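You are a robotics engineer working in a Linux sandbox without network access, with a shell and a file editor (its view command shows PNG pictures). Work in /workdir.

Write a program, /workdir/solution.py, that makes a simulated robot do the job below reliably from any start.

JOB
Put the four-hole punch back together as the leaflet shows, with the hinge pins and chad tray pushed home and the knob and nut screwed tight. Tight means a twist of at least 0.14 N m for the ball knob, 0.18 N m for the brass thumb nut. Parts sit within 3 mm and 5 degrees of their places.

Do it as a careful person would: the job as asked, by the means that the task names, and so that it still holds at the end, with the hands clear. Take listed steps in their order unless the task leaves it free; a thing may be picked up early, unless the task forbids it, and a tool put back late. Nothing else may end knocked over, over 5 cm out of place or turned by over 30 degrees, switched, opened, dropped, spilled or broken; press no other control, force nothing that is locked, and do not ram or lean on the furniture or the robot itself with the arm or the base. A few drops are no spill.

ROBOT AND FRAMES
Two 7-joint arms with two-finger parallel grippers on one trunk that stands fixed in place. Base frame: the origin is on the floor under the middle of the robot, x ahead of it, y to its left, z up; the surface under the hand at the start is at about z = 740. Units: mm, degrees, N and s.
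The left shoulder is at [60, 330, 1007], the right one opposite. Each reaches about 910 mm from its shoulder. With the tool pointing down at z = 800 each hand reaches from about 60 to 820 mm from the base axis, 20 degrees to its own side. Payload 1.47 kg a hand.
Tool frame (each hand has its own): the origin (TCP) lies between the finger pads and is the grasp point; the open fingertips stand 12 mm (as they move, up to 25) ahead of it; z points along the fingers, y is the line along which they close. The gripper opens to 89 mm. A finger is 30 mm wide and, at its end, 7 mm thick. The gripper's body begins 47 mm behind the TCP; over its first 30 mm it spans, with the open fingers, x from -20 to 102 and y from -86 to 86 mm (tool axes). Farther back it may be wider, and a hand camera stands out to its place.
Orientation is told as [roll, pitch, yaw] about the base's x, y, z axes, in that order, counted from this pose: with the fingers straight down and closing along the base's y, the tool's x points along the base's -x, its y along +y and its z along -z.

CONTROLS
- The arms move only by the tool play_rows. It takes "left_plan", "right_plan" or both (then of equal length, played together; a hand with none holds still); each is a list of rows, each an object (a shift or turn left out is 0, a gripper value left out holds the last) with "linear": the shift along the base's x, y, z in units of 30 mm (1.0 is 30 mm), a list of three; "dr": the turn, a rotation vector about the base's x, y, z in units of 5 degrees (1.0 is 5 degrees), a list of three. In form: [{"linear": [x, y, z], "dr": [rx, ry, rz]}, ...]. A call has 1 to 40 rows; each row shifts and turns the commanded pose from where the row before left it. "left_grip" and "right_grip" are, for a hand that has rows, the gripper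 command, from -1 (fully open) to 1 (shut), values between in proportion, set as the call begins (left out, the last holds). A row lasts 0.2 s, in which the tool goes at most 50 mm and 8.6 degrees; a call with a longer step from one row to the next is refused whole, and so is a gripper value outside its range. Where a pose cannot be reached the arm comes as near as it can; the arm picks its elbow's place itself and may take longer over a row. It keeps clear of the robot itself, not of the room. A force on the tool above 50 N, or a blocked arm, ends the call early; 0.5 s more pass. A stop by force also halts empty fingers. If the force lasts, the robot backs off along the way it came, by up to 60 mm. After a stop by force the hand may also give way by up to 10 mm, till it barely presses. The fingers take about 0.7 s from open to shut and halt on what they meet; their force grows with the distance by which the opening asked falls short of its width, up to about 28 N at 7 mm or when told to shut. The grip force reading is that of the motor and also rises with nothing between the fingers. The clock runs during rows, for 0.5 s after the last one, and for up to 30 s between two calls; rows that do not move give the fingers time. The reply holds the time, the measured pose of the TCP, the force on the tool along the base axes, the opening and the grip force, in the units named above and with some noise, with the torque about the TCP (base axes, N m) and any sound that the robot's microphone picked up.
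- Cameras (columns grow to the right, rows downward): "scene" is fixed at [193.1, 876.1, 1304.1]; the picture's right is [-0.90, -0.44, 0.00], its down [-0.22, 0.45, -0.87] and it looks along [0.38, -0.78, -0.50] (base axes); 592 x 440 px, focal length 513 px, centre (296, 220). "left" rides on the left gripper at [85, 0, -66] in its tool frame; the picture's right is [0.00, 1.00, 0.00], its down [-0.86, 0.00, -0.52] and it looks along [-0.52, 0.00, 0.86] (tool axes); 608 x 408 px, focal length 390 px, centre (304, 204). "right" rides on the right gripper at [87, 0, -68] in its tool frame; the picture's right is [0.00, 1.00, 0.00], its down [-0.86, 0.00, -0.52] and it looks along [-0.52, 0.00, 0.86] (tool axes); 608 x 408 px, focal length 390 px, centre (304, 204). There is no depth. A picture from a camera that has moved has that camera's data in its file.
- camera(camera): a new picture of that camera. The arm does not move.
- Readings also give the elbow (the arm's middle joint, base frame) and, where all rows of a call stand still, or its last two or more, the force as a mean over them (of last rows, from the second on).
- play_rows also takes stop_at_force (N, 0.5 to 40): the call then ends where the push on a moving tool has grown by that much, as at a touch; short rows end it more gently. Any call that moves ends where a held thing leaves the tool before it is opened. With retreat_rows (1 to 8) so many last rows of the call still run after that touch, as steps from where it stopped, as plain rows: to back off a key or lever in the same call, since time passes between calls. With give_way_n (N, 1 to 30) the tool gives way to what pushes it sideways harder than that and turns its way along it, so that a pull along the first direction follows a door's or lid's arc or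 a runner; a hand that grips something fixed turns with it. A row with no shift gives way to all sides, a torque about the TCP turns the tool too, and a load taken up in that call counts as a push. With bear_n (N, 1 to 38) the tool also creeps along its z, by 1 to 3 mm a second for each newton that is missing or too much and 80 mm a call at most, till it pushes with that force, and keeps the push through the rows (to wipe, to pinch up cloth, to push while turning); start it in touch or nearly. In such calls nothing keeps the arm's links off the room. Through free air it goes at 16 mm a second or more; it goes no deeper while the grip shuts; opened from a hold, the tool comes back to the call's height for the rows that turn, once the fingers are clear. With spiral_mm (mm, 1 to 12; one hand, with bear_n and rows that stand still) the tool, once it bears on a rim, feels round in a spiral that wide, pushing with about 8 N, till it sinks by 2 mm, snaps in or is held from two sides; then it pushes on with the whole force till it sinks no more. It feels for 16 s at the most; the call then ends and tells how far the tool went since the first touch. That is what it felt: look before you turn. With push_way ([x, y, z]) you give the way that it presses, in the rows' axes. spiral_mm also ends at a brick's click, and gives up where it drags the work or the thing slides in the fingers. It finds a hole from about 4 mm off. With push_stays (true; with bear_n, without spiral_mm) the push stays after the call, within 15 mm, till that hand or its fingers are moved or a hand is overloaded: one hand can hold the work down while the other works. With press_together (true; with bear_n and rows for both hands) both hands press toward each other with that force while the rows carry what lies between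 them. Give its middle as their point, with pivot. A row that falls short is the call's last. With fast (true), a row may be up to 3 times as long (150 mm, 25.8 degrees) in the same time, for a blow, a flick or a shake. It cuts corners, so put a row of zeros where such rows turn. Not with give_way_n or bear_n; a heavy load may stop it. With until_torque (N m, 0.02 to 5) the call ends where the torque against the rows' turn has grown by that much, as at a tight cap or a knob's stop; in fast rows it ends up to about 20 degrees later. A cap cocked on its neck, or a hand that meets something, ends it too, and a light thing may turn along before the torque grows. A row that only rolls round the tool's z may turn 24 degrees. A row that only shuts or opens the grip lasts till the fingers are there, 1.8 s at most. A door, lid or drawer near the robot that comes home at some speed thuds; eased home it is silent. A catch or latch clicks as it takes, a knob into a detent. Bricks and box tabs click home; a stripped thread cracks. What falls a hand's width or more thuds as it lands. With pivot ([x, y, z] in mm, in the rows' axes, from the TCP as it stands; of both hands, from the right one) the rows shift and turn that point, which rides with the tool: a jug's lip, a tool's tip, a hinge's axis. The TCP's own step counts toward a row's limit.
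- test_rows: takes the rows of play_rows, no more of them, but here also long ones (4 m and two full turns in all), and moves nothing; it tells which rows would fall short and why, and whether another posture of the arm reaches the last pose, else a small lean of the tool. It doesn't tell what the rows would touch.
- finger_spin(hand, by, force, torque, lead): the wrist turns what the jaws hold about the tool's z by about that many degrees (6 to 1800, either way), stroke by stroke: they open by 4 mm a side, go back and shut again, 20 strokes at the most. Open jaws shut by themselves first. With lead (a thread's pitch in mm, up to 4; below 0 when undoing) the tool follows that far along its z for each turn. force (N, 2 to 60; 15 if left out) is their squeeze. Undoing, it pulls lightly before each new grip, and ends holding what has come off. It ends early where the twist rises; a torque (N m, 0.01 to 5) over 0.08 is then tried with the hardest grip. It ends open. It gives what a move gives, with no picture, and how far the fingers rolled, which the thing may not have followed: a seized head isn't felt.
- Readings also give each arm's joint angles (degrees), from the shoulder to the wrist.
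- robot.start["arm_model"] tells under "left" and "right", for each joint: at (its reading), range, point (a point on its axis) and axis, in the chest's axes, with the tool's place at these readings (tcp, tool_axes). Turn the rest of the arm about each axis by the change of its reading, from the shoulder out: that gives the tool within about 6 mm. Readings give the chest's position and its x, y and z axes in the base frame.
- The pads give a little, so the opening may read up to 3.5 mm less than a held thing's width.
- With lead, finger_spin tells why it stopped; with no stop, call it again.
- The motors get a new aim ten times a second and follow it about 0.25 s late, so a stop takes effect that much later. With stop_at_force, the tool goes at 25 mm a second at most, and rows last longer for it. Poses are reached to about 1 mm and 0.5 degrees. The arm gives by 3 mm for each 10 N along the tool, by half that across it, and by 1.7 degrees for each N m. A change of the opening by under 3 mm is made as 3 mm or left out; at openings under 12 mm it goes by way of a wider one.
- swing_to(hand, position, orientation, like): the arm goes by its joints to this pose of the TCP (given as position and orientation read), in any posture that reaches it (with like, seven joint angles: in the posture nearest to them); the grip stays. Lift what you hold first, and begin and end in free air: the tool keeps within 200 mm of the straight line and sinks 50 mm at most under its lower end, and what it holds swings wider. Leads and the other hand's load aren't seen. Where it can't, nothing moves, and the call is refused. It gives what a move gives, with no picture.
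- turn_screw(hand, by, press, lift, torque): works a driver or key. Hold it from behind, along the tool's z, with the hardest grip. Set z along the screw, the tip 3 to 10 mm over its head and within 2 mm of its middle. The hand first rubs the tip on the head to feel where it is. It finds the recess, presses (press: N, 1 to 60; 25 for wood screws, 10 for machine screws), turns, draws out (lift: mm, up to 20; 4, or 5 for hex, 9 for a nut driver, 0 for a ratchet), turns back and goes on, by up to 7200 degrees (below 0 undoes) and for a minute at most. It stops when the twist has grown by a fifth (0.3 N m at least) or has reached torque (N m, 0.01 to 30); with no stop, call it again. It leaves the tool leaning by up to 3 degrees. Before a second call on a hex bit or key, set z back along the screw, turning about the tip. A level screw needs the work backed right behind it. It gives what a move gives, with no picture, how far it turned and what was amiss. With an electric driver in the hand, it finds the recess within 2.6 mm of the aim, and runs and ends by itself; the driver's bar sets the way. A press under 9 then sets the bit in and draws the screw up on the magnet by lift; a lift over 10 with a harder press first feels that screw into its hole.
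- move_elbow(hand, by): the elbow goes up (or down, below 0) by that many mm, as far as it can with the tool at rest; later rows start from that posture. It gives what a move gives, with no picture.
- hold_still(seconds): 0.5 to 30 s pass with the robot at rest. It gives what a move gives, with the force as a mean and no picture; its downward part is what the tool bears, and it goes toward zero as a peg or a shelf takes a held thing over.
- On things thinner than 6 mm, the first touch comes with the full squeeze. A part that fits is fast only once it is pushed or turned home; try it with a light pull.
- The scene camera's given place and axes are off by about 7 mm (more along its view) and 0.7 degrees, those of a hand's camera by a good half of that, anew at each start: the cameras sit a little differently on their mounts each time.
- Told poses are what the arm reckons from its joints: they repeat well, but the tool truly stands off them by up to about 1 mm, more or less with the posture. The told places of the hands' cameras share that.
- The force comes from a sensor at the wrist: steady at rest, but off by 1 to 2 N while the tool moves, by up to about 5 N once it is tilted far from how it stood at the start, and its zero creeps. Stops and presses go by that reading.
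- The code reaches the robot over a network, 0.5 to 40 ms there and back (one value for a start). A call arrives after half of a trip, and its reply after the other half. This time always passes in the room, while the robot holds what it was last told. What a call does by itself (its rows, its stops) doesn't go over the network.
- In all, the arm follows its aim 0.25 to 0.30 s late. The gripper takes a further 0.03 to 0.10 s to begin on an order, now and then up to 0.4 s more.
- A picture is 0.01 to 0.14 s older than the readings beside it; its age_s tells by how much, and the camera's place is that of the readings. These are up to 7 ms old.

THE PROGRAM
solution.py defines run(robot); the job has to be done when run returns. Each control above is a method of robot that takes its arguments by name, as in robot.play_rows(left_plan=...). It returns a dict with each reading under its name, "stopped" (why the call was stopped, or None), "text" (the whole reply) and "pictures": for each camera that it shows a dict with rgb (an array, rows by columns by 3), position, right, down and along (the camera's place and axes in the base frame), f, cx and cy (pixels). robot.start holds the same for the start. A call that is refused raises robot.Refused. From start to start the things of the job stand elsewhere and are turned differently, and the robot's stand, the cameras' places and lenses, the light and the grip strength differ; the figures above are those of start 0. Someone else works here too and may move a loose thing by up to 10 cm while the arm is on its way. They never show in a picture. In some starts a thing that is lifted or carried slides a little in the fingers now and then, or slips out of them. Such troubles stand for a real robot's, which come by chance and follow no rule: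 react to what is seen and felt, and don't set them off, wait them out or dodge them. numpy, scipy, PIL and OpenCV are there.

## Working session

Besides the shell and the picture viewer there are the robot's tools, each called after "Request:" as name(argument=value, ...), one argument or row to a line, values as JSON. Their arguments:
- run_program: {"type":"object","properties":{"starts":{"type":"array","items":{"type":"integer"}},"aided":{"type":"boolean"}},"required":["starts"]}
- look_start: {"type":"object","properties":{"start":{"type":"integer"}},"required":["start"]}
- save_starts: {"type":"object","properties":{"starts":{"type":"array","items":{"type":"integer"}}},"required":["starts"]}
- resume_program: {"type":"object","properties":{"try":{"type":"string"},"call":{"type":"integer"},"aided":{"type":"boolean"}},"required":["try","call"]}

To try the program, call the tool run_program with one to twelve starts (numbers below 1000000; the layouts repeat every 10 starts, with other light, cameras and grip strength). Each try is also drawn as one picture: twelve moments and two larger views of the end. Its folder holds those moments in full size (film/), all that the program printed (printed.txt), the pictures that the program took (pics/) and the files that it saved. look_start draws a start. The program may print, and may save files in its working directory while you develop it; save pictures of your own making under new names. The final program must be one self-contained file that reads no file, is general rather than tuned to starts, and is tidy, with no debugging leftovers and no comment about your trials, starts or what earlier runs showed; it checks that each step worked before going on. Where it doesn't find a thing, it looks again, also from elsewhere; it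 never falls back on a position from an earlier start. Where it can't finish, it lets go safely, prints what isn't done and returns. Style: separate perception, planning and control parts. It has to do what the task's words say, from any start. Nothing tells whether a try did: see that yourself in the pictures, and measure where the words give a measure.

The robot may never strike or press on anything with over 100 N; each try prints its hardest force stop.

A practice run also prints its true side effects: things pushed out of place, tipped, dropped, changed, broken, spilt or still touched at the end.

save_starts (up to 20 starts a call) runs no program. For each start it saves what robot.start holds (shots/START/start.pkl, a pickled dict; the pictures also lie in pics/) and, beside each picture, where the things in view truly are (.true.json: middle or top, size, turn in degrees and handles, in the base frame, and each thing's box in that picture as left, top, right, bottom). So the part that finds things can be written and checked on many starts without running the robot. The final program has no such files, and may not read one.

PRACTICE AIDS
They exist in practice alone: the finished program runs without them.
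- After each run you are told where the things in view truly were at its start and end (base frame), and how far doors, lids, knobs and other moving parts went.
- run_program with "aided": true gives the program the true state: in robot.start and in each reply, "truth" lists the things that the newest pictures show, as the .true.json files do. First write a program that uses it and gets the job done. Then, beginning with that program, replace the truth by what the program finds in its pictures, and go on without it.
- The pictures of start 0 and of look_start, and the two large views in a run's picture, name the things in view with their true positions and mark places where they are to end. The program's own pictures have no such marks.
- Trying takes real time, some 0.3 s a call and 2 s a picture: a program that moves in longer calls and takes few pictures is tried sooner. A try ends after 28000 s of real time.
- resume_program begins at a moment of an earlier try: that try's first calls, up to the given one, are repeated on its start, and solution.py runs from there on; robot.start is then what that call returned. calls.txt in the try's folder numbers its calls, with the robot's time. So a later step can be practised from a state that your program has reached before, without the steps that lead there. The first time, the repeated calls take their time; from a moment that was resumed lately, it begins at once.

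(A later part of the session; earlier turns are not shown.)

```bash
cd /workdir/dev; cat src/20_vision.py src/30_reach.py src/40_arm.py collect.py
```

```text
# ======================================================================================
# Perception: pictures and the fitting of shapes
# ======================================================================================

class Camera:
    """A hand camera: where it is told to sit on the tool, and the correction to that."""

    def __init__(self, picture, tool):
        self.mount = inverse(tool) @ self.told_pose(picture)
        self.correction = np.eye(4)

    @staticmethod
    def told_pose(picture):
        pose = frame(*picture["position"])
        axes = np.array([picture["right"], picture["down"], picture["along"]], float).T
        pose[:3, :3] = Rotation.from_matrix(axes).as_matrix()
        return pose


def sample(image, pixels):
    """The image's values at pixel positions (an array of two or three dimensions)."""
    grid = np.ascontiguousarray(pixels, np.float32).reshape(len(pixels), -1, 2)
    values = cv2.remap(image, grid, None, cv2.INTER_LINEAR, borderMode=cv2.BORDER_REPLICATE)
    return values.reshape(pixels.shape[:-1] + image.shape[2:])


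def disc(radius):
    size = 2 * int(round(radius)) + 1
    return cv2.getStructuringElement(cv2.MORPH_ELLIPSE, (size, size))


class View:
    """One picture of a hand camera."""

    def __init__(self, picture, camera, opening):
        self.rgb = np.asarray(picture["rgb"])
        self.camera, self.opening = camera, opening
        self.told = camera.told_pose(picture)
        self.tool = self.told @ inverse(camera.mount)
        self.focal = picture["f"]
        self.middle = np.array([picture["cx"], picture["cy"]]) - 0.5

    @property
    def pose(self):
        return self.told @ self.camera.correction

    @property
    def eye(self):
        return self.pose[:3, 3]

    def project(self, points):
        local = carry(inverse(self.pose), points)
        return local[..., :2] / np.maximum(local[..., 2:], 5.0) * self.focal + self.middle

    def on_level(self, pixels, z):
        """Where the rays through the pixels meet the level z."""
        flat = (np.asarray(pixels, float) - self.middle) / self.focal
        rays = np.concatenate([flat, np.ones_like(flat[..., :1])], -1) @ self.pose[:3, :3].T
        return self.eye + rays * (z - self.eye[2]) / np.minimum(rays[..., 2:], -1e-3)

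    def scale(self, point):
        """Pixels per mm at that point."""
        return self.focal / max(carry(inverse(self.pose), point)[2], 30.0)

    def cover(self, solids, pose):
        """A mask of the pixels that the solids cover."""
        mask = np.zeros(self.rgb.shape[:2], np.uint8)
        for solid in solids:
            corners = carry(pose, solid.corners)
            if ((corners - self.eye) @ self.pose[:3, 2]).max() > 5:
                pixels = np.round(self.project(corners) * 8).astype(np.int32)
                cv2.fillConvexPoly(mask, cv2.convexHull(pixels), 1, shift=3)
        return mask

    def shows(self, pixels):
        """Which pixel positions lie in the picture and not on the fingers."""
        return sample(self.clear, pixels) > 0 if len(pixels) else np.zeros(0, bool)

    @cached_property
    def clear(self):
        mask = 1 - cv2.dilate(self.cover(jaws(round(self.opening)), self.tool), disc(3))
        mask[:3], mask[-3:], mask[:, :3], mask[:, -3:] = 0, 0, 0, 0
        return mask

    @cached_property
    def channels(self):
        """Brightness and two colour differences, scaled to a common exposure."""
        rgb = self.rgb.astype(np.float32)
        r, g, b = cv2.split(rgb * np.float32(130 / max(np.percentile(rgb[::4, ::4], 75), 50)))
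        return cv2.merge([(r + g + b) / 3, 0.7 * (r - b), 0.9 * (g - (r + b) / 2)])

    @cached_property
    def coils(self):
        """Yellowness with the gaps between a spring's coils closed."""
        r, g, b = cv2.split(cv2.GaussianBlur(self.rgb.astype(np.float32), (0, 0), 0.7))
        yellow = np.clip(((r + g) / 2 - b) / (r + g + b + 30) * 300, 0, 25) * 3
        return cv2.morphologyEx(yellow, cv2.MORPH_CLOSE, disc(7))[..., None]

    @cached_property
    def directions(self):
        """Edge directions as doubled-angle vectors, near unit length on any clear edge."""
        smooth = cv2.GaussianBlur(self.channels, (0, 0), 0.8)
        gx = cv2.Sobel(smooth, cv2.CV_32F, 1, 0, scale=1 / 8)
        gy = cv2.Sobel(smooth, cv2.CV_32F, 0, 1, scale=1 / 8)
        xx, yy, xy = (cv2.GaussianBlur((a * b).sum(2), (0, 0), 0.7)
                      for a, b in ((gx, gx), (gy, gy), (gx, gy)))
        energy = xx + yy
        norm = 0.5 * energy + 0.5 * cv2.dilate(energy, disc(2)) + 3 * np.median(energy) + 3
        return cv2.merge([(xx - yy) / norm, 2 * xy / norm])


def visible_edges(shape, pose, view, others=(), masked=True):
    """The shape's edge points that the view shows, their pixels and their pixel normals."""
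    eye = carry(inverse(pose), view.eye)
    chosen = np.flatnonzero(shape.facing(eye)[0])
    points = carry(pose, shape.points[chosen])
    pixels = view.project(points)
    inside = ((pixels > 3) & (pixels < np.array(view.rgb.shape[1::-1]) - 4)).all(1)
    keep = inside & view.shows(pixels) if masked else inside
    chosen, points, pixels = chosen[keep], points[keep], pixels[keep]
    keep = ~shape.hides(shape.points[chosen], eye, -0.15)
    for other in others:
        back = inverse(other.pose)
        keep[keep] = ~other.shape.hides(carry(back, points[keep]), carry(back, view.eye), -0.1)
    along = view.project(points + shape.tangents[chosen] @ pose[:3, :3].T * 0.1) - pixels
    normals = unit(along)[:, ::-1] * [1, -1]
    return shape.points[chosen[keep]], pixels[keep], normals[keep]


def doubled(normals):
    return np.stack([normals[:, 0] ** 2 - normals[:, 1] ** 2, 2 * normals.prod(1)], 1)


def nearest_edges(image, pixels, normals, reach):
    """Looks along each normal for an image edge; gives its offset and a weight for it."""
    offsets = np.arange(-reach - 1.5, reach + 1.51, 0.5)
    lines = pixels[:, None] + offsets[:, None] * normals[:, None]
    sideways = normals[:, None, ::-1] * [1, -1]
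    profile = sum(sample(image, lines + k * sideways) for k in (-2, -1, 0, 1, 2)) / 5
    slope = np.linalg.norm(profile[:, 3:] - profile[:, :-3], axis=2) / 1.5
    before, here, after = slope[:, :-2], slope[:, 1:-1], slope[:, 2:]
    places = offsets[1:-4] + 0.75
    peaks = (here >= before) & (here > after)
    best = np.argmax(peaks * np.sqrt(here) * np.exp(-0.7 * (places / reach) ** 2), axis=1)
    rows = np.arange(len(pixels))
    a, b, c = before[rows, best], here[rows, best], after[rows, best]
    fine = np.clip(0.25 * (c - a) / np.maximum(2 * b - a - c, 1e-6), -0.25, 0.25)
    return places[best] + fine, peaks[rows, best] * b ** 2 / (b ** 2 + 25)


class Matches:
    """Edge points of a shape, paired with the edges found next to them in one view."""

    def __init__(self, shape, pose, view, reach, others=(), masked=True):
        self.view = view
        self.points, pixels, self.normals = visible_edges(shape, pose, view, others, masked)
        self.targets, self.weights = pixels, np.zeros(0)
        if len(pixels):
            offsets, self.weights = nearest_edges(view.channels, pixels, self.normals, reach)
            self.targets = pixels + offsets[:, None] * self.normals

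    def errors(self, pose):
        pixels = self.view.project(carry(pose, self.points))
        return ((pixels - self.targets) * self.normals).sum(1)


def solve(errors, weights, start, spread, tolerance):
    """Robust least squares over values that are expected within `spread` of zero."""
    values, spread = np.array(start, float), np.asarray(spread, float)
    free = np.flatnonzero(spread > 0)
    base = errors(values)
    nudges = np.eye(len(values))[free] * 1e-3
    slopes = np.stack([(errors(values + nudge) - base) / 1e-3 for nudge in nudges], 1)
    stiffness, step = 1 / spread[free] ** 2, np.zeros(len(free))
    for _ in range(6):
        trust = weights / (1 + ((base + slopes @ step) / tolerance) ** 2) ** 2
        step = -np.linalg.solve(slopes.T @ (slopes * trust[:, None]) + np.diag(stiffness),
                                slopes.T @ (trust * base) + stiffness * values[free])
    values[free] += step
    return values


def fit(shape, pose, views, spread, others=(), axes=None, reaches=(4, 3, 2, 1.5)):
    """Moves the pose onto the edges in the views.

    `spread` tells how far it may be off in shift and turn, about `axes` (by default
    the base's axes, set in the shape's middle).
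    """
    axes = frame(*carry(pose, shape.centre)) if axes is None else axes
    local, values = inverse(axes) @ pose, np.zeros(6)
    for reach in reaches:
        matches = [Matches(shape, pose, view, reach, others) for view in views]
        values = solve(
            lambda v: np.concatenate([m.errors(axes @ frame(*v) @ local) for m in matches]),
            np.concatenate([m.weights for m in matches]), values, spread, 0.7 * reach)
        pose = axes @ frame(*values) @ local
    return pose


def edge_scores(shape, pose, views, shifts, others=(), masked=True, most=120):
    """For each shift of the pose, how well the shape's edges agree with the views, to 1."""
    total, count = np.zeros(len(shifts)), 0
    for view in views:
        points, _, normals = visible_edges(shape, pose, view, others, masked)
        if len(points):
            stride = 1 + len(points) // most
            pixels = view.project(carry(pose, points[::stride]) + shifts[:, None])
            agreement = sample(view.directions, pixels) * doubled(normals[::stride])
            total += agreement.sum(2).mean(1) * len(points)
            count += len(points)
    return total / (count + 8)


def grid(radius, step, axes=(0, 1)):
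    """Shifts that fill a circle (or a ball) across the given axes."""
    line = np.arange(-int(radius / step), int(radius / step) + 1) * step
    shifts = np.zeros((len(line) ** len(axes), 3))
    shifts[:, axes] = np.stack(np.meshgrid(*[line] * len(axes)), -1).reshape(len(shifts), -1)
    return shifts[np.linalg.norm(shifts, axis=1) <= radius]


# ======================================================================================
# Planning: reach
# ======================================================================================

TOOL_DOWN = np.diag([-1.0, 1.0, -1.0, 1.0])


def tool_pose(position, yaw, pitch=0.0):
    return frame(*position, pitch=pitch, yaw=yaw) @ TOOL_DOWN


def tool_angles(pose):
    return Rotation.from_matrix((pose @ TOOL_DOWN)[:3, :3]).as_euler("xyz", degrees=True)


class Reach:
    """What an arm can do with its elbow up."""

    UPPER_ARM, FOREARM, WRIST_BACK, WRIST_OFFSET = 297.7, 351.2, 247.0, 76.0

    def __init__(self, shoulder):
        self.shoulder = shoulder
        self.side = np.sign(shoulder[1])

    def posture(self, pose):
        """The stretch of the arm, the bend of the wrist and the twist of its last joint.

        The twist is 0 or 360 where that joint is at its ends.
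        """
        axis = pose[:3, 2]
        hub = pose[:3, 3] - self.WRIST_BACK * axis - self.shoulder
        forearm = unit(hub * [1, 1, 0])
        for _ in range(3):
            outward = unit(forearm - (forearm @ axis) * axis)
            wrist = hub - self.WRIST_OFFSET * outward
            stretch = np.linalg.norm(wrist)
            cosine = ((stretch ** 2 + self.FOREARM ** 2 - self.UPPER_ARM ** 2)
                      / (2 * stretch * self.FOREARM))
            rise = np.arcsin(wrist[2] / stretch) - np.arccos(np.clip(cosine, -1, 1)) - 0.22
            forearm = unit(wrist * [1, 1, 0]) * np.cos(rise) + UP * np.sin(rise)
        bend = np.degrees(np.arctan2(forearm @ outward, forearm @ axis))
        twist = -self.side * bearing([-outward @ pose[:3, 0], outward @ pose[:3, 1]])
        return stretch, bend, (twist + 18) % 360 - 18

    def strain(self, pose):
        """How awkward the pose is: 0 if it is easy, infinite if it is out of reach."""
        stretch, bend, twist = self.posture(pose)
        if not 150 < stretch < 642 or bend < 12 or (stretch > 600 and not 6 < twist < 354):
            return np.inf
        return (max(stretch - 610, 0) / 20 + max(210 - stretch, 0) / 20 + max(30 - bend, 0) / 8
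                + max(10 - twist, 0) / 10 + max(twist - 320, 0) / 10)

    def wound_angles(self, pose, twist):
        """The tool's angles, with whole turns added to the yaw to suit the twist."""
        angles = tool_angles(pose)
        expected = bearing(pose[:3, 3] - self.shoulder) + self.side * twist
        angles[2] = expected + wrap(angles[2] - expected)
        return angles

    def path(self, start, last_joint, poses, stride):
        """Poses in short steps from the start through the given ones."""
        position, angles = start[:3, 3], self.wound_angles(start, last_joint + 170)
        for pose in poses:
            shift = pose[:3, 3] - position
            turn = self.wound_angles(pose, self.posture(pose)[2]) - angles
            if abs(wrap(turn[2])) < 12 and np.linalg.norm(shift[:2]) < 40:
                turn[2] = wrap(turn[2])
            count = int(max(np.linalg.norm(shift) / stride, np.linalg.norm(turn) / 8)) + 1
            for share in np.arange(1, count + 1) / count:
                yield frame(*position + share * shift, *angles + share * turn) @ TOOL_DOWN
            position, angles = position + shift, angles + turn


# ======================================================================================
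# Control: the arms
# ======================================================================================

class Trouble(Exception):
    """A step did not work as meant."""


class Link:
    """The robot's controls, with its newest readings."""

    def __init__(self, robot):
        self.robot = robot
        self.readings = robot.start

    def call(self, control, **arguments):
        try:
            reply = getattr(self.robot, control)(**arguments)
        except self.robot.Refused as refusal:
            raise Trouble(f"{control} was refused: {refusal}") from refusal
        if "left_position" in reply:
            self.readings = reply
        return reply


class Arm:
    """One arm with its gripper and camera. `aim` is the pose that it is told to hold."""

    def __init__(self, link, name):
        self.link, self.name = link, name
        start = link.robot.start
        shoulder = np.add(start["arm_model"][name]["point"][0], start["chest position"])
        self.reach = Reach(shoulder)
        self.camera = Camera(start["pictures"][name], self.pose)
        self.aim, self.readings_of_aim = self.pose, 1

    def reading(self, what):
        return self.link.readings[f"{self.name}_{what}"]

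    @property
    def pose(self):
        return frame(*self.reading("position"), *self.reading("orientation")) @ TOOL_DOWN

    @property
    def force(self):
        return np.array(self.reading("force"), float)

    @property
    def opening(self):
        return float(self.reading("width"))

    def look(self):
        reply = self.link.call("camera", camera=self.name)
        return View(reply["pictures"][self.name], self.camera, self.opening)

    def rows(self, poses, stride):
        """The rows that lead through the poses, turning the way that the wrist can."""
        rows, last = [], self.aim
        for pose in self.reach.path(self.aim, self.reading("joint angles")[6], poses, stride):
            rows.append({"linear": ((pose[:3, 3] - last[:3, 3]) / 30).tolist(),
                         "dr": (turn_between(last, pose) / 5).tolist()})
            last = pose
        return rows

    def play(self, rows, **options):
        return self.link.call("play_rows", **{f"{self.name}_plan": rows}, **options)

    def move(self, *poses, stride=40.0, rest=1):
        """Goes through free air by way of the poses, and rests for so many rows."""
        rows = self.rows(poses, stride) + [{}] * rest
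        for first in range(0, len(rows), 40):
            reply = self.play(rows[first:first + 40])
            if reply["stopped"]:
                self.aim, self.readings_of_aim = self.pose, 0
                raise Trouble(f"the {self.name} arm was stopped: {reply['stopped']}")
        self.note_aim(poses[-1])

    def note_aim(self, meant):
        """Updates the aim from where the unloaded tool has come to rest."""
        shift, turn = self.pose[:3, 3] - meant[:3, 3], turn_between(meant, self.pose)
        if np.linalg.norm(shift) > 1.8 or np.linalg.norm(turn) > 1.0:
            self.readings_of_aim = 0
        self.readings_of_aim += 1
        share = max(1 / self.readings_of_aim, 0.25)
        self.aim = shifted(meant, share * shift)
        self.aim[:3, :3] = Rotation.from_rotvec(share * turn, True).as_matrix() @ meant[:3, :3]

    def open_to(self, opening):
        self.play([{}], **{f"{self.name}_grip": float(np.clip(1 - opening / 44.6, -1, 1))})


import pickle
def run(robot):
    link=Link(robot); A={n:Arm(link,n) for n in('left','right')}; log=[]
    def pic(a,tag):
        o=link.call('camera',camera=a.name)
        log.append(dict(tag=tag,cam=a.name,pic=o['pictures'][a.name],state={k:v for k,v in link.readings.items() if k!='pictures'},truth=o.get('truth')))
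        print(tag,a.name,a.reading('position'),a.reading('orientation'),a.reading('joint angles'),np.round(a.reach.posture(a.pose)),a.reading('elbow')[2])
    t=[t for t in robot.start['truth'] if t['name']=='punch bed'][0]
    bed=frame(*t['centre'][:2],t['foot_top_z'][0],yaw=t['yaw']+90)@frame(-5.5)
    def vant(a,pt,dist,yaw,pitch):
        best=(1e9,None)
        for dy in range(-60,61,15):
            for dp in range(-40,11,5):
                T=tool_pose([0,0,0],yaw+dy,pitch+dp); c=T@a.camera.mount
                T[:3,3]=pt-c[:3,2]*dist-c[:3,3]
                cost=a.reach.strain(T)+abs(dy)/30+abs(dp)/10
                l=carry(inverse(bed),T[:3,3])
                if abs(l[1])<340 and l[0]>30: continue
                if cost<best[0]: best=(cost,T)
        return best[1]
    park=lambda a:tool_pose([330,a.reach.side*480,1050],a.reach.side*60)
    for a in A.values(): a.move(park(a))
    for a in (A['right'],A['left']):
        s=a.reach.side
        for y,d,yaw,p,w in[(60,330,0,5,89),(80,260,50*s,0,89),(90,240,0,-15,30),(100,250,20*s,15,14),(20,250,0,0,89)]:
            T=vant(a,carry(bed,[0,s*y,30]),d,yaw,p); a.move(T,rest=2)
            if abs(a.opening-w)>3: a.open_to(w); a.play([{}])
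            pic(a,'cal')
        for x,y in[(-170,110),(-170,400),(90,450),(100,290),(0,200)]:
            pt=carry(bed,[x,s*y,0]); yaw=bearing(pt-a.reach.shoulder)+s*10
            if s*yaw<0: yaw=0
            T=vant(a,pt,400,yaw,15)
            if T is None: print('none'); continue
            a.move(T,rest=2); pic(a,'survey')
        a.move(park(a))
    pickle.dump(log,open('log.pkl','wb')); pickle.dump(robot.start,open('start.pkl','wb'))
```

```bash
cd /workdir/dev; cat dims.py dims1.py mont.py rect.py cal0.py; ls ../runs/007_start60/pics | head -50; cat ../runs/007_start60/printed.txt | head -40
```

```text
import sys,pickle
exec(open('/workdir/dev/src/00_geometry.py').read())
def tip(w): return np.sqrt(55**2-(w/2-8.9)**2)-30.04
def jaws(w): return [box((-16,16),(s*w/2,s*(w/2+13)),(-60,tip(w))) for s in(1,-1)]
exec(open('/workdir/dev/src/20_vision.py').read())
from PIL import Image
np.set_printoptions(precision=2,suppress=True,linewidth=170)
DOWN=np.diag([-1.,1,-1,1])
def load(run):
    L=pickle.load(open(f'/workdir/runs/{run}/log.pkl','rb')); C={}; V=[]
    for l in L:
        h=l['cam']; s=l['state']
        if h not in C: C[h]=Camera(l['pic'],frame(*s[h+'_position'],*s[h+'_orientation'])@DOWN)
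        V.append(View(l['pic'],C[h],s[h+'_width']))
    return C,V
C,V=load('003_start0')
for h,d in pickle.load(open('/workdir/dev/cal0.pkl','rb')).items(): C[h].correction=frame(*d)
def overlay(items,size=300,cols=6,out='/workdir/pics/m.png',masked=True):
    ims=[]
    for shape,pose,v in items:
        p,px,n=visible_edges(shape,pose,v,masked=masked)
        if not len(px): continue
        c=(px.min(0)+px.max(0))/2; s=size/(np.ptp(px,axis=0).max()+20)
        M=np.array([[-s,0,size/2+s*c[0]],[0,-s,size/2+s*c[1]]])
        im=cv2.warpAffine((255*(v.rgb/255.)**.7).astype(np.uint8),M,(size,size),flags=cv2.INTER_CUBIC)
        for q in px@M[:,:2].T+M[:,2]: im[int(round(q[1])),int(round(q[0]))]=(0,255,0)
        ims.append(im)
    while len(ims)%cols: ims.append(ims[0]*0)
    Image.fromarray(np.vstack([np.hstack(ims[i:i+cols]) for i in range(0,len(ims),cols)])).save(out)
def fitdims(name,make,dims,pose,views,spread=(9,9,0.01,0,0,9),ds=3,reaches=(6,5,4,3,2,2,1.5,1.5),per=0.15):
    keys=list(dims); d0=np.array([dims[k] for k in keys],float); n=len(keys); val=np.zeros(6+n+3*len(views))
    mk=lambda v:make(**dict(zip(keys,d0+v[6:6+n])))
    P=lambda v,i:shifted(frame(*pose[:3,3])@frame(*v[:6])@frame(*-pose[:3,3])@pose,v[6+n+3*i:9+n+3*i] if i is not None else 0)
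    from scipy.spatial import cKDTree
    for r in reaches:
        sh=mk(val); ms=[Matches(sh,P(val,i),v,r) for i,v in enumerate(views)]
        D=[]
        for k in range(n):
            v2=val.copy(); v2[6+k]+=1e-3; s2=mk(v2); t=cKDTree(s2.points)
            D.append([np.clip((s2.points[t.query(m.points)[1]]-m.points)/1e-3,-3,3) for m in ms])
        base=[m.points.copy() for m in ms]; v0=val.copy()
        def err(v):
            o=[]
            for i,m in enumerate(ms):
                m.points=base[i]+sum(D[k][i]*(v[6+k]-v0[6+k]) for k in range(n)); o.append(m.errors(P(v,i)))
            return np.concatenate(o)
        val=solve(err,np.concatenate([m.weights for m in ms]),val,np.r_[spread,[ds]*n,[per]*3*len(views)],.7*r)
    T=P(val,None); print(name,T[:3,3],round(bearing(T[:,0]),2),{k:round(float(x),2) for k,x in zip(keys,d0+val[6:6+n])},'res',np.median(abs(err(val))).round(2))
    fitdims.per=val[6+n:].reshape(-1,3)
    return [(mk(val),P(val,i),v) for i,v in enumerate(views)]
exec(open('/workdir/dev/dims.py').read())
def bed(xf,xb,w,zb,sw,s0,s1,p0,p1,py0,py1,pz,hx,hz,hr,l0,l1,ly,lz,b0,bz,dx,dr,dz,r0,r1,rz,sx,sy,sz,e0,e1,ey0,ey1,ez,ro,ri):
    S=[box((xf,xb),(-w,w),(zb,26)),box((r0,r1),(-134,134),(26,rz)),box((e0,e1),(ey0,ey1),(26,ez)),lathe([(3,26),(3,sz-1),(2,sz)],at=frame(sx,sy),sides=16)]
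    M=outline([(xf,-sw,s0),(xf,sw,s0),(xf,sw,s1),(xf,-sw,s1)],(-1,0,0))
    for s in(1,-1):
        S+=[box((p0,p1),(s*py0,s*py1),(26,pz)),box((l0,l1),(s*ly,s*py0),(26,lz)),box((b0,l1),(s*ly,s*py0),(lz,bz))]
        M+=rim(hr,frame(hx,s*py0,hz,roll=90*s))+rim(hr,frame(hx,s*py1,hz,roll=-90*s))
    for y in(-120,-40,40,120):
        S.append(lathe([(dr,26),(dr,dz-1.5),(dr-1.5,dz)],at=frame(dx,y),sides=16)); M+=rim(ro,frame(0,y,26))+rim(ri,frame(0,y,26))
    return Shape(S,M,4)
I=fitdims('bed',bed,dict(xf=-50,xb=62,w=178,zb=3,sw=135,s0=6,s1=20,p0=26,p1=58.5,py0=141,py1=151,pz=105,hx=42,hz=94,hr=3.2,l0=44,l1=60,ly=134,lz=79,b0=52.5,bz=87,dx=28,dr=3.9,dz=42.5,r0=43,r1=48,rz=32,sx=-25,sy=160,sz=54,e0=-43,e1=-7,ey0=173,ey1=177,ez=30,ro=6,ri=3),frame(613.6,13.05,740,yaw=-.94),V[:20],reaches=(3,2,2,1.5),per=.3)
print(fitdims.per.T)
O=[I[17],I[12]]
def head(a,b,w,h,r,x,r2,d,r3): return Shape([box((a,b),(-w,w),(0,h))],rim(r,frame(z=h))+rim(r2,frame(x,0,h)))
O+=fitdims('head',head,dict(a=-9,b=42,w=12,h=26,r=6.2,x=28,r2=4.2,d=0,r3=0),frame(572,-241,740,yaw=-7)@frame(-16.5),[V[i] for i in(20,21,22,6,7,8,18)])[1:2]
def knob(r,c,z,rn):
    a=np.radians(np.arange(-75,76,15)); return Shape([lathe([(r*np.cos(t),z+c*np.sin(t)) for t in a]+[(.5,z+c)]),lathe([(rn,0),(rn,z)])])
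O+=fitdims('knob',knob,dict(r=18,c=13,z=25,rn=9),frame(491,-32,740),[V[i] for i in(19,23,24,9,10,29,4)],spread=(9,9,.01,0,0,0))[:1]
def nut(r,h,r2): return Shape([lathe([(r,0),(r,h)])],rim(r2,frame(z=h)))
O+=fitdims('nut',nut,dict(r=12.5,h=14,r2=3.2),frame(312.5,-258,740),[V[i] for i in(32,31,33,34,30,29,28)],spread=(9,9,.01,0,0,0))[:1]
def stop(a,b,h,r2): return Shape([box((-a,a),(-b,b),(0,h))],rim(r2,frame(z=h)))
O+=fitdims('stop',stop,dict(a=18,b=12,h=14,r2=3.2),frame(524,100,740,yaw=102),[V[i] for i in(24,13,23,0,2,3,4)])[:1]
def hinge(r,l,r2,l2): return Shape([lathe([(r/.9239,-l),(r/.9239,0)],at=frame(z=r,pitch=90),sides=8),lathe([(r2,0),(r2,l2-2),(r2-1.3,l2)],at=frame(z=r,pitch=90),sides=16)])
O+=fitdims('hinge',hinge,dict(r=8,l=20.5,r2=2.9,l2=24),frame(359,-26.5,740,yaw=82),[V[i] for i in(27,25,26,4)])[:1]
def tray(w,d,h,t,fw,ft,f0,f1,tl,tw,t0,t1):
    return Shape([box((0,d),(-w,w),(0,h)),box((-ft,0),(-fw,fw),(f0,f1)),box((-tl,-ft),(-tw,tw),(t0,t1))],outline([(t,-w+t,h),(d-t,-w+t,h),(d-t,w-t,h),(t,w-t,h)],UP),3)
O+=fitdims('tray',tray,dict(w=134,d=63,h=12,t=2,fw=141,ft=2.5,f0=0,f1=17,tl=23,tw=6,t0=2,t1=17),frame(410,-240,740,yaw=-5.5)@frame(-35,2.5,yaw=-.8),[V[i] for i in(32,34,31,33,28,29,30,19,23,24,27)])[:3]
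overlay(O,350,5)
import sys,glob,numpy as np
from PIL import Image, ImageDraw
def mont(files,out,cols=3,rot=False,scale=1.0,crop=None,gamma=1.0):
    ims=[]
    for f in files:
        im=Image.open(f).convert('RGB')
        if crop: im=im.crop(crop)
        if gamma!=1: im=Image.fromarray((255*(np.array(im)/255.)**gamma).astype(np.uint8))
        if rot: im=im.rotate(180)
        if scale!=1: im=im.resize((int(im.width*scale),int(im.height*scale)),Image.LANCZOS)
        ImageDraw.Draw(im).text((3,3),f.split('/')[-1],fill=(255,255,0)); ims.append(im)
    w=max(i.width for i in ims);h=max(i.height for i in ims)
    cols=min(cols,len(ims))
    M=Image.new('RGB',(w*cols,h*((len(ims)+cols-1)//cols)))
    for k,i in enumerate(ims): M.paste(i,(k%cols*w,k//cols*h))
    M.save(out)
if __name__=='__main__':
    import argparse
    a=argparse.ArgumentParser(); a.add_argument('files',nargs='+'); a.add_argument('-c',type=int,default=3); a.add_argument('-r',action='store_true'); a.add_argument('-s',type=float,default=1); a.add_argument('-g',type=float,default=1); a.add_argument('--crop'); a.add_argument('-o',default='/workdir/pics/m.png')
    a=a.parse_args(); mont(a.files,a.o,a.c,a.r,a.s,eval(a.crop) if a.crop else None,a.g)
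import pickle,numpy as np,cv2
from scipy.spatial.transform import Rotation as Rot
from PIL import Image
L=pickle.load(open('/workdir/runs/003_start0/log.pkl','rb')); CAL=pickle.load(open('/workdir/dev/cal0.pkl','rb'))
def proj(l,P):
    p=l['pic']; d=CAL[l['cam']]
    R=np.array([p['right'],p['down'],p['along']]).T; t=p['position']+R@d[:3]; R=R@Rot.from_rotvec(d[3:],degrees=True).as_matrix()
    c=(P-t)@R; return c[...,:2]/c[...,2:]*p['f']+[p['cx']-.5,p['cy']-.5]
def rect(i,frame,axis,val,ra,rb,s,grid=10,gam=0.6):
    x,y,z,a=frame; Rz=Rot.from_euler('z',a,degrees=True).as_matrix()
    A,B=np.meshgrid(np.arange(ra[0],ra[1],1/s),np.arange(rb[1],rb[0],-1/s)); V=np.full_like(A,val)
    P=np.stack({'z':(A,B,V),'x':(V,A,B),'y':(A,V,B)}[axis],-1)@Rz.T+[x,y,z]
    u=proj(L[i],P).astype(np.float32); im=cv2.remap(L[i]['pic']['rgb'],u[...,0],u[...,1],cv2.INTER_CUBIC)
    im=(255*(im/255.)**gam).astype(np.uint8); ov=im.copy()
    for g in range(int(np.ceil(ra[0]/grid))*grid,int(ra[1]),grid):
        c=int(round((g-ra[0])*s)); cv2.line(ov,(c,0),(c,9999),(0,255,0),1)
    for g in range(int(np.ceil(rb[0]/grid))*grid,int(rb[1]),grid):
        c=int(round((rb[1]-g)*s)); cv2.line(ov,(0,c),(9999,c),(0,255,0),1)
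    im=cv2.addWeighted(im,.72,ov,.28,0)
    for g in range(int(np.ceil(ra[0]/grid))*grid,int(ra[1]),grid): cv2.putText(im,str(g),(int((g-ra[0])*s)+1,10),0,.33,(255,255,0))
    for g in range(int(np.ceil(rb[0]/grid))*grid,int(rb[1]),grid): cv2.putText(im,str(g),(0,int((rb[1]-g)*s)-1),0,.33,(255,255,0))
    cv2.putText(im,f'#{i} {axis}={val}',(30,im.shape[0]-5),0,.45,(255,255,255))
    return im
def show(ims,W=1800):
    x=y=h=0; M=np.zeros((3000,W,3),np.uint8)
    for im in ims:
        if x+im.shape[1]>W: x=0;y+=h+4;h=0
        M[y:y+im.shape[0],x:x+im.shape[1]]=im; x+=im.shape[1]+4; h=max(h,im.shape[0])
    Image.fromarray(M[:y+h]).save('/workdir/pics/m.png')
import pickle,numpy as np,cv2
from scipy.optimize import least_squares
from scipy.spatial.transform import Rotation as Rot
np.set_printoptions(precision=3,suppress=True,linewidth=160)
L=pickle.load(open('/workdir/runs/003_start0/log.pkl','rb'))
def proj(p,P,d=np.zeros(6),f=0,k=0):
    R=np.array([p['right'],p['down'],p['along']]).T; t=p['position']+R@d[:3]; R=R@Rot.from_rotvec(d[3:],degrees=True).as_matrix()
    c=(P-t)@R; u=c[:,:2]/c[:,2:]; u=u*(1+k*(u**2).sum(1,keepdims=True))
    return u*(p['f']+f)+[p['cx']-.5,p['cy']-.5]
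def rings(x,y,z,a,s=80):
    a=np.radians(a); return np.array([[x-np.sin(a)*k*s,y+np.cos(a)*k*s,z] for k in(-1.5,-.5,.5,1.5)])
obs=[]
for i,l in enumerate(L):
    im=cv2.GaussianBlur(l['pic']['rgb'].astype(np.float32),(0,0),0.7); r,g,b=im.transpose(2,0,1)
    pur=((r+b)/2+2)/(g+2)
    n,lab,st,cen=cv2.connectedComponentsWithStats((pur<1.3).astype(np.uint8))
    for j,u in enumerate(proj(l['pic'],rings(613,12,762,-1))):
        d=np.linalg.norm(cen-u,axis=1); k=np.argmin(d)
        if d[k]<16 and 60<st[k,4]<900 and 15<u[0]<590 and 15<u[1]<390: obs.append((i,j,cen[k]))
print(len(obs))
def res(v,full):
    P=rings(*v[:5]); o=[]
    for i,j,u in obs:
        d=v[5:11] if L[i]['cam']=='right' else v[11:17]
        o.append(proj(L[i]['pic'],P[j:j+1],d,v[17]*full,v[18]*full)[0]-u)
    return np.concatenate(o)
for full in(1,0):
    s=least_squares(res,np.r_[613,12,762,-1,80,np.zeros(14)],args=(full,),loss='soft_l1',f_scale=.5)
    print(s.x,np.median(abs(s.fun)),np.std(s.fun))
pickle.dump({'right':s.x[5:11],'left':s.x[11:17]},open('/workdir/dev/cal0.pkl','wb'))
r=s.fun.reshape(-1,2)
for i in sorted(set(o[0] for o in obs)): print(i,L[i]['cam'],np.round(np.array([r[k] for k,o in enumerate(obs) if o[0]==i]).ravel(),1))
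000_left.json
000_left.png
000_right.json
000_right.png
000_scene.json
000_scene.png
005_right.json
005_right.png
008_right.json
008_right.png
012_right.json
012_right.png
017_right.json
017_right.png
022_right.json
022_right.png
024_right.json
024_right.png
026_right.json
026_right.png
029_right.json
029_right.png
031_right.json
031_right.png
033_right.json
033_right.png
037_left.json
037_left.png
040_left.json
040_left.png
044_left.json
044_left.png
049_left.json
049_left.png
054_left.json
054_left.png
056_left.json
056_left.png
059_left.json
059_left.png
061_left.json
061_left.png
063_left.json
063_left.png
066_left.json
066_left.png
cal right [547.1, -46.8, 981.1] [-0.1, 5.1, 0.0] [59.2, 26.1, -38.8, 85.0, 18.2, 79.6, -161.5] [555.  78.  29.] 1252.0
cal right [581.1, -31.4, 915.1] [-0.1, 0.0, -50.0] [63.5, 35.5, -44.9, 87.1, 26.2, 68.4, -115.9] [548.  64.  80.] 1224.1
cal right [539.5, -77.0, 883.1] [0.1, -14.9, 0.0] [73.1, 15.9, -44.8, 121.7, 6.6, 34.0, -154.4] [425.  35.  39.] 1279.0
cal right [608.1, -86.5, 912.6] [0.0, 14.8, -20.2] [42.0, 43.2, -35.2, 69.3, 31.1, 87.7, -153.0] [594.  83.  38.] 1190.9
cal right [570.2, -7.9, 906.6] [0.2, 0.2, 0.2] [60.2, 33.9, -36.7, 87.3, 21.7, 66.2, -161.0] [548.  63.  32.] 1227.0
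survey right [396.6, -94.6, 1027.1] [0.0, 14.6, -0.2] [71.3, -3.6, -39.5, 108.8, 5.4, 86.5, -148.7] [477.  87.  30.] 1302.0
survey right [393.2, -371.1, 1026.4] [0.0, 14.9, -18.3] [54.6, -27.6, -52.0, 120.5, -14.7, 91.3, -151.7] [427.  89.   9.] 1282.0
survey right [628.6, -414.7, 1021.6] [-0.1, 10.2, -19.9] [3.8, 32.0, -20.6, 64.3, 11.6, 95.6, -174.9] [607.  95.  11.] 1229.0
survey right [637.6, -271.8, 1022.1] [-0.1, 10.1, -5.5] [13.2, 32.9, -13.4, 61.8, 8.3, 96.1, -173.1] [612.  96.  11.] 1225.0
survey right [563.9, -187.4, 1026.8] [-0.1, 15.0, 0.0] [21.0, 23.0, -9.2, 75.4, 6.6, 96.5, -168.2] [583.  97.  14.] 1256.0
cal left [550.0, 70.6, 982.2] [-0.2, 5.2, 0.0] [59.7, 24.7, -41.5, 87.5, 18.4, 79.1, -164.2] [548.  77.  26.] 1257.1
cal left [584.8, 54.8, 916.2] [0.1, -0.2, 50.0] [63.7, 34.4, -46.9, 89.5, 26.2, 67.7, -118.3] [540.  64.  78.] 1227.9
cal left [543.5, 100.7, 884.5] [-0.1, -15.2, 0.2] [75.6, 15.2, -49.7, 123.7, 8.1, 33.1, -157.8] [416.  34.  36.] 1281.1
cal left [612.8, 110.2, 913.8] [0.3, 15.1, 20.0] [40.9, 43.3, -37.0, 69.5, 31.4, 88.8, -155.7] [593.  84.  36.] 1191.2
cal left [570.8, 30.9, 907.2] [-0.2, 0.0, -0.1] [61.0, 31.8, -39.0, 91.1, 21.7, 64.7, -163.2] [536.  62.  30.] 1234.0
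survey left [400.5, 124.8, 1027.5] [0.1, 15.0, -0.1] [71.2, -6.2, -42.0, 110.5, 3.1, 87.2, -150.8] [470.  88.  26.] 1301.8
survey left [408.8, 397.8, 1027.9] [-0.1, 15.2, 22.4] [55.6, -24.1, -57.6, 116.6, -13.7, 91.2, -153.3] [444.  89.   9.] 1286.1
survey left [622.0, 425.5, 1015.0] [0.1, 4.9, 21.4] [8.9, 25.1, -25.6, 77.3, 11.1, 84.8, -175.1] [577.  84.  11.] 1252.2
survey left [648.2, 290.8, 1022.6] [-0.1, 10.2, 7.5] [12.7, 36.1, -17.2, 57.2, 11.1, 98.2, -174.1] [620.  98.  11.] 1214.0
survey left [572.0, 211.1, 1027.9] [0.1, 14.9, -0.1] [21.6, 23.8, -13.5, 74.4, 7.5, 97.2, -171.6] [585.  97.  12.] 1254.0
```

View /workdir/start0/pics/000_scene.png

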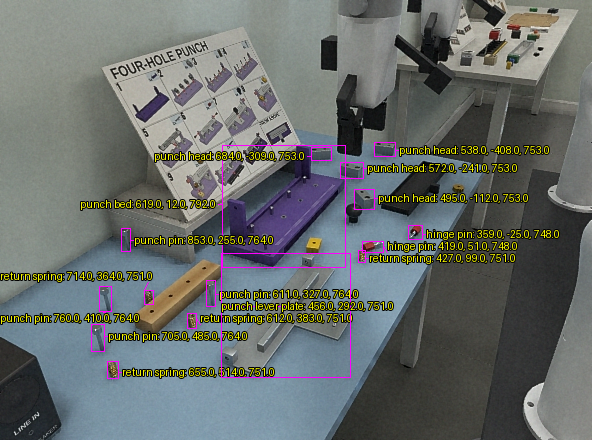

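```bash
cd /workdir; P=runs/007_start60/pics; python dev/mont.py -r -c 3 -s 0.8 $P/005_right.png $P/012_right.png $P/017_right.png $P/024_right.png $P/026_right.png $P/031_right.png $P/056_left.png $P/061_left.png $P/063_left.png
```

```text
(no output)
```

View /workdir/pics/m.png

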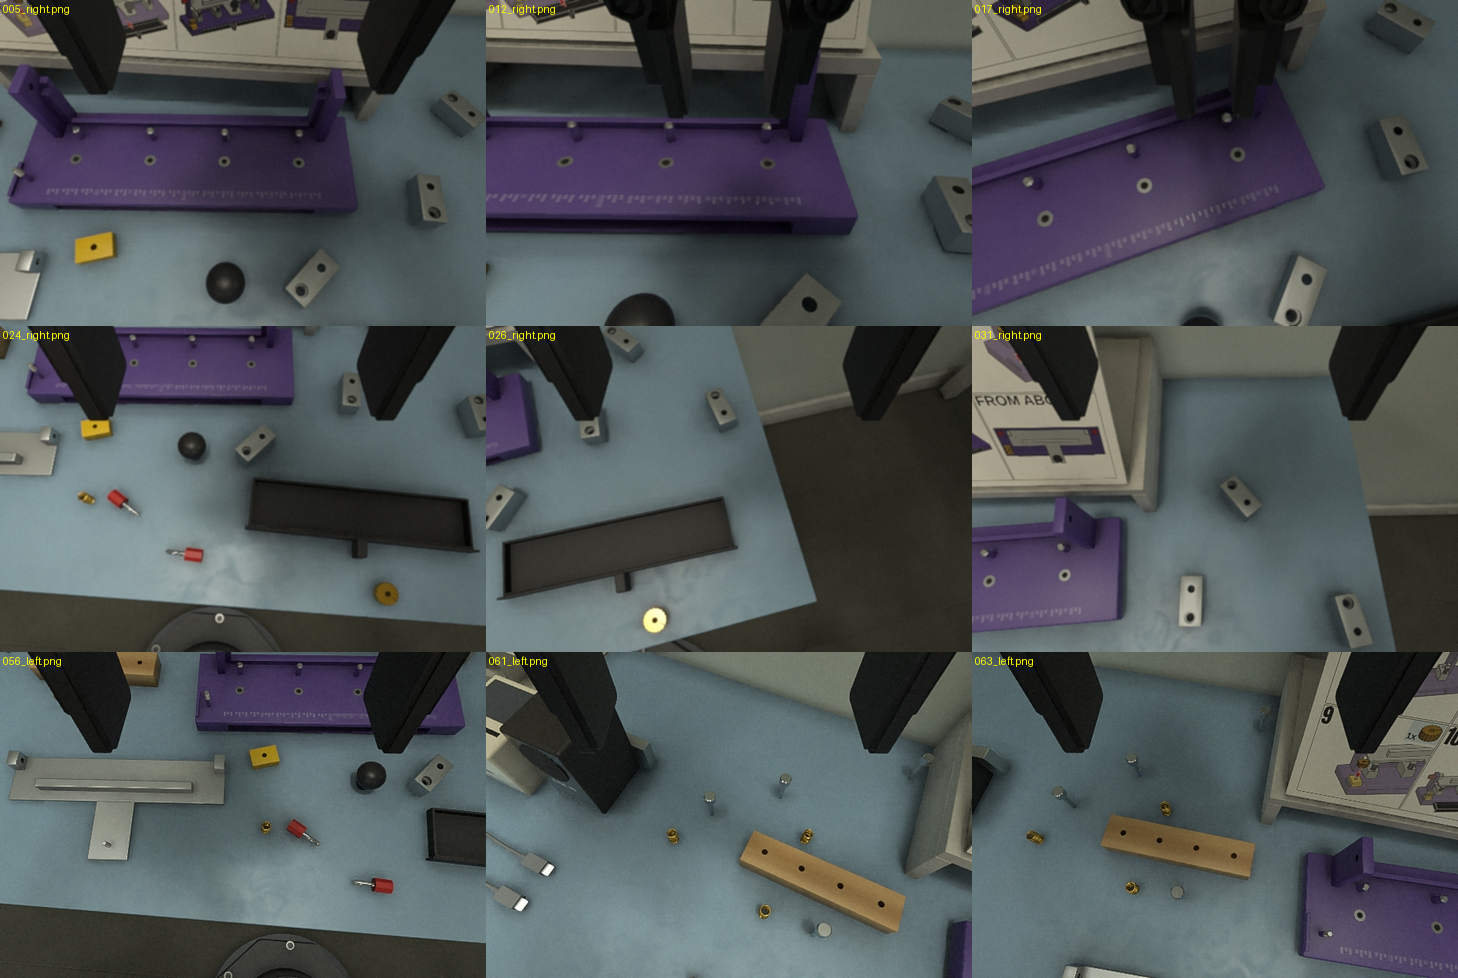

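```bash
cd /workdir/dev; sed -i '/print(tag,a.name/d' collect.py; cat src/{00,10,20,30,40}*.py collect.py > ../solution.py
```

```text
(no output)
```

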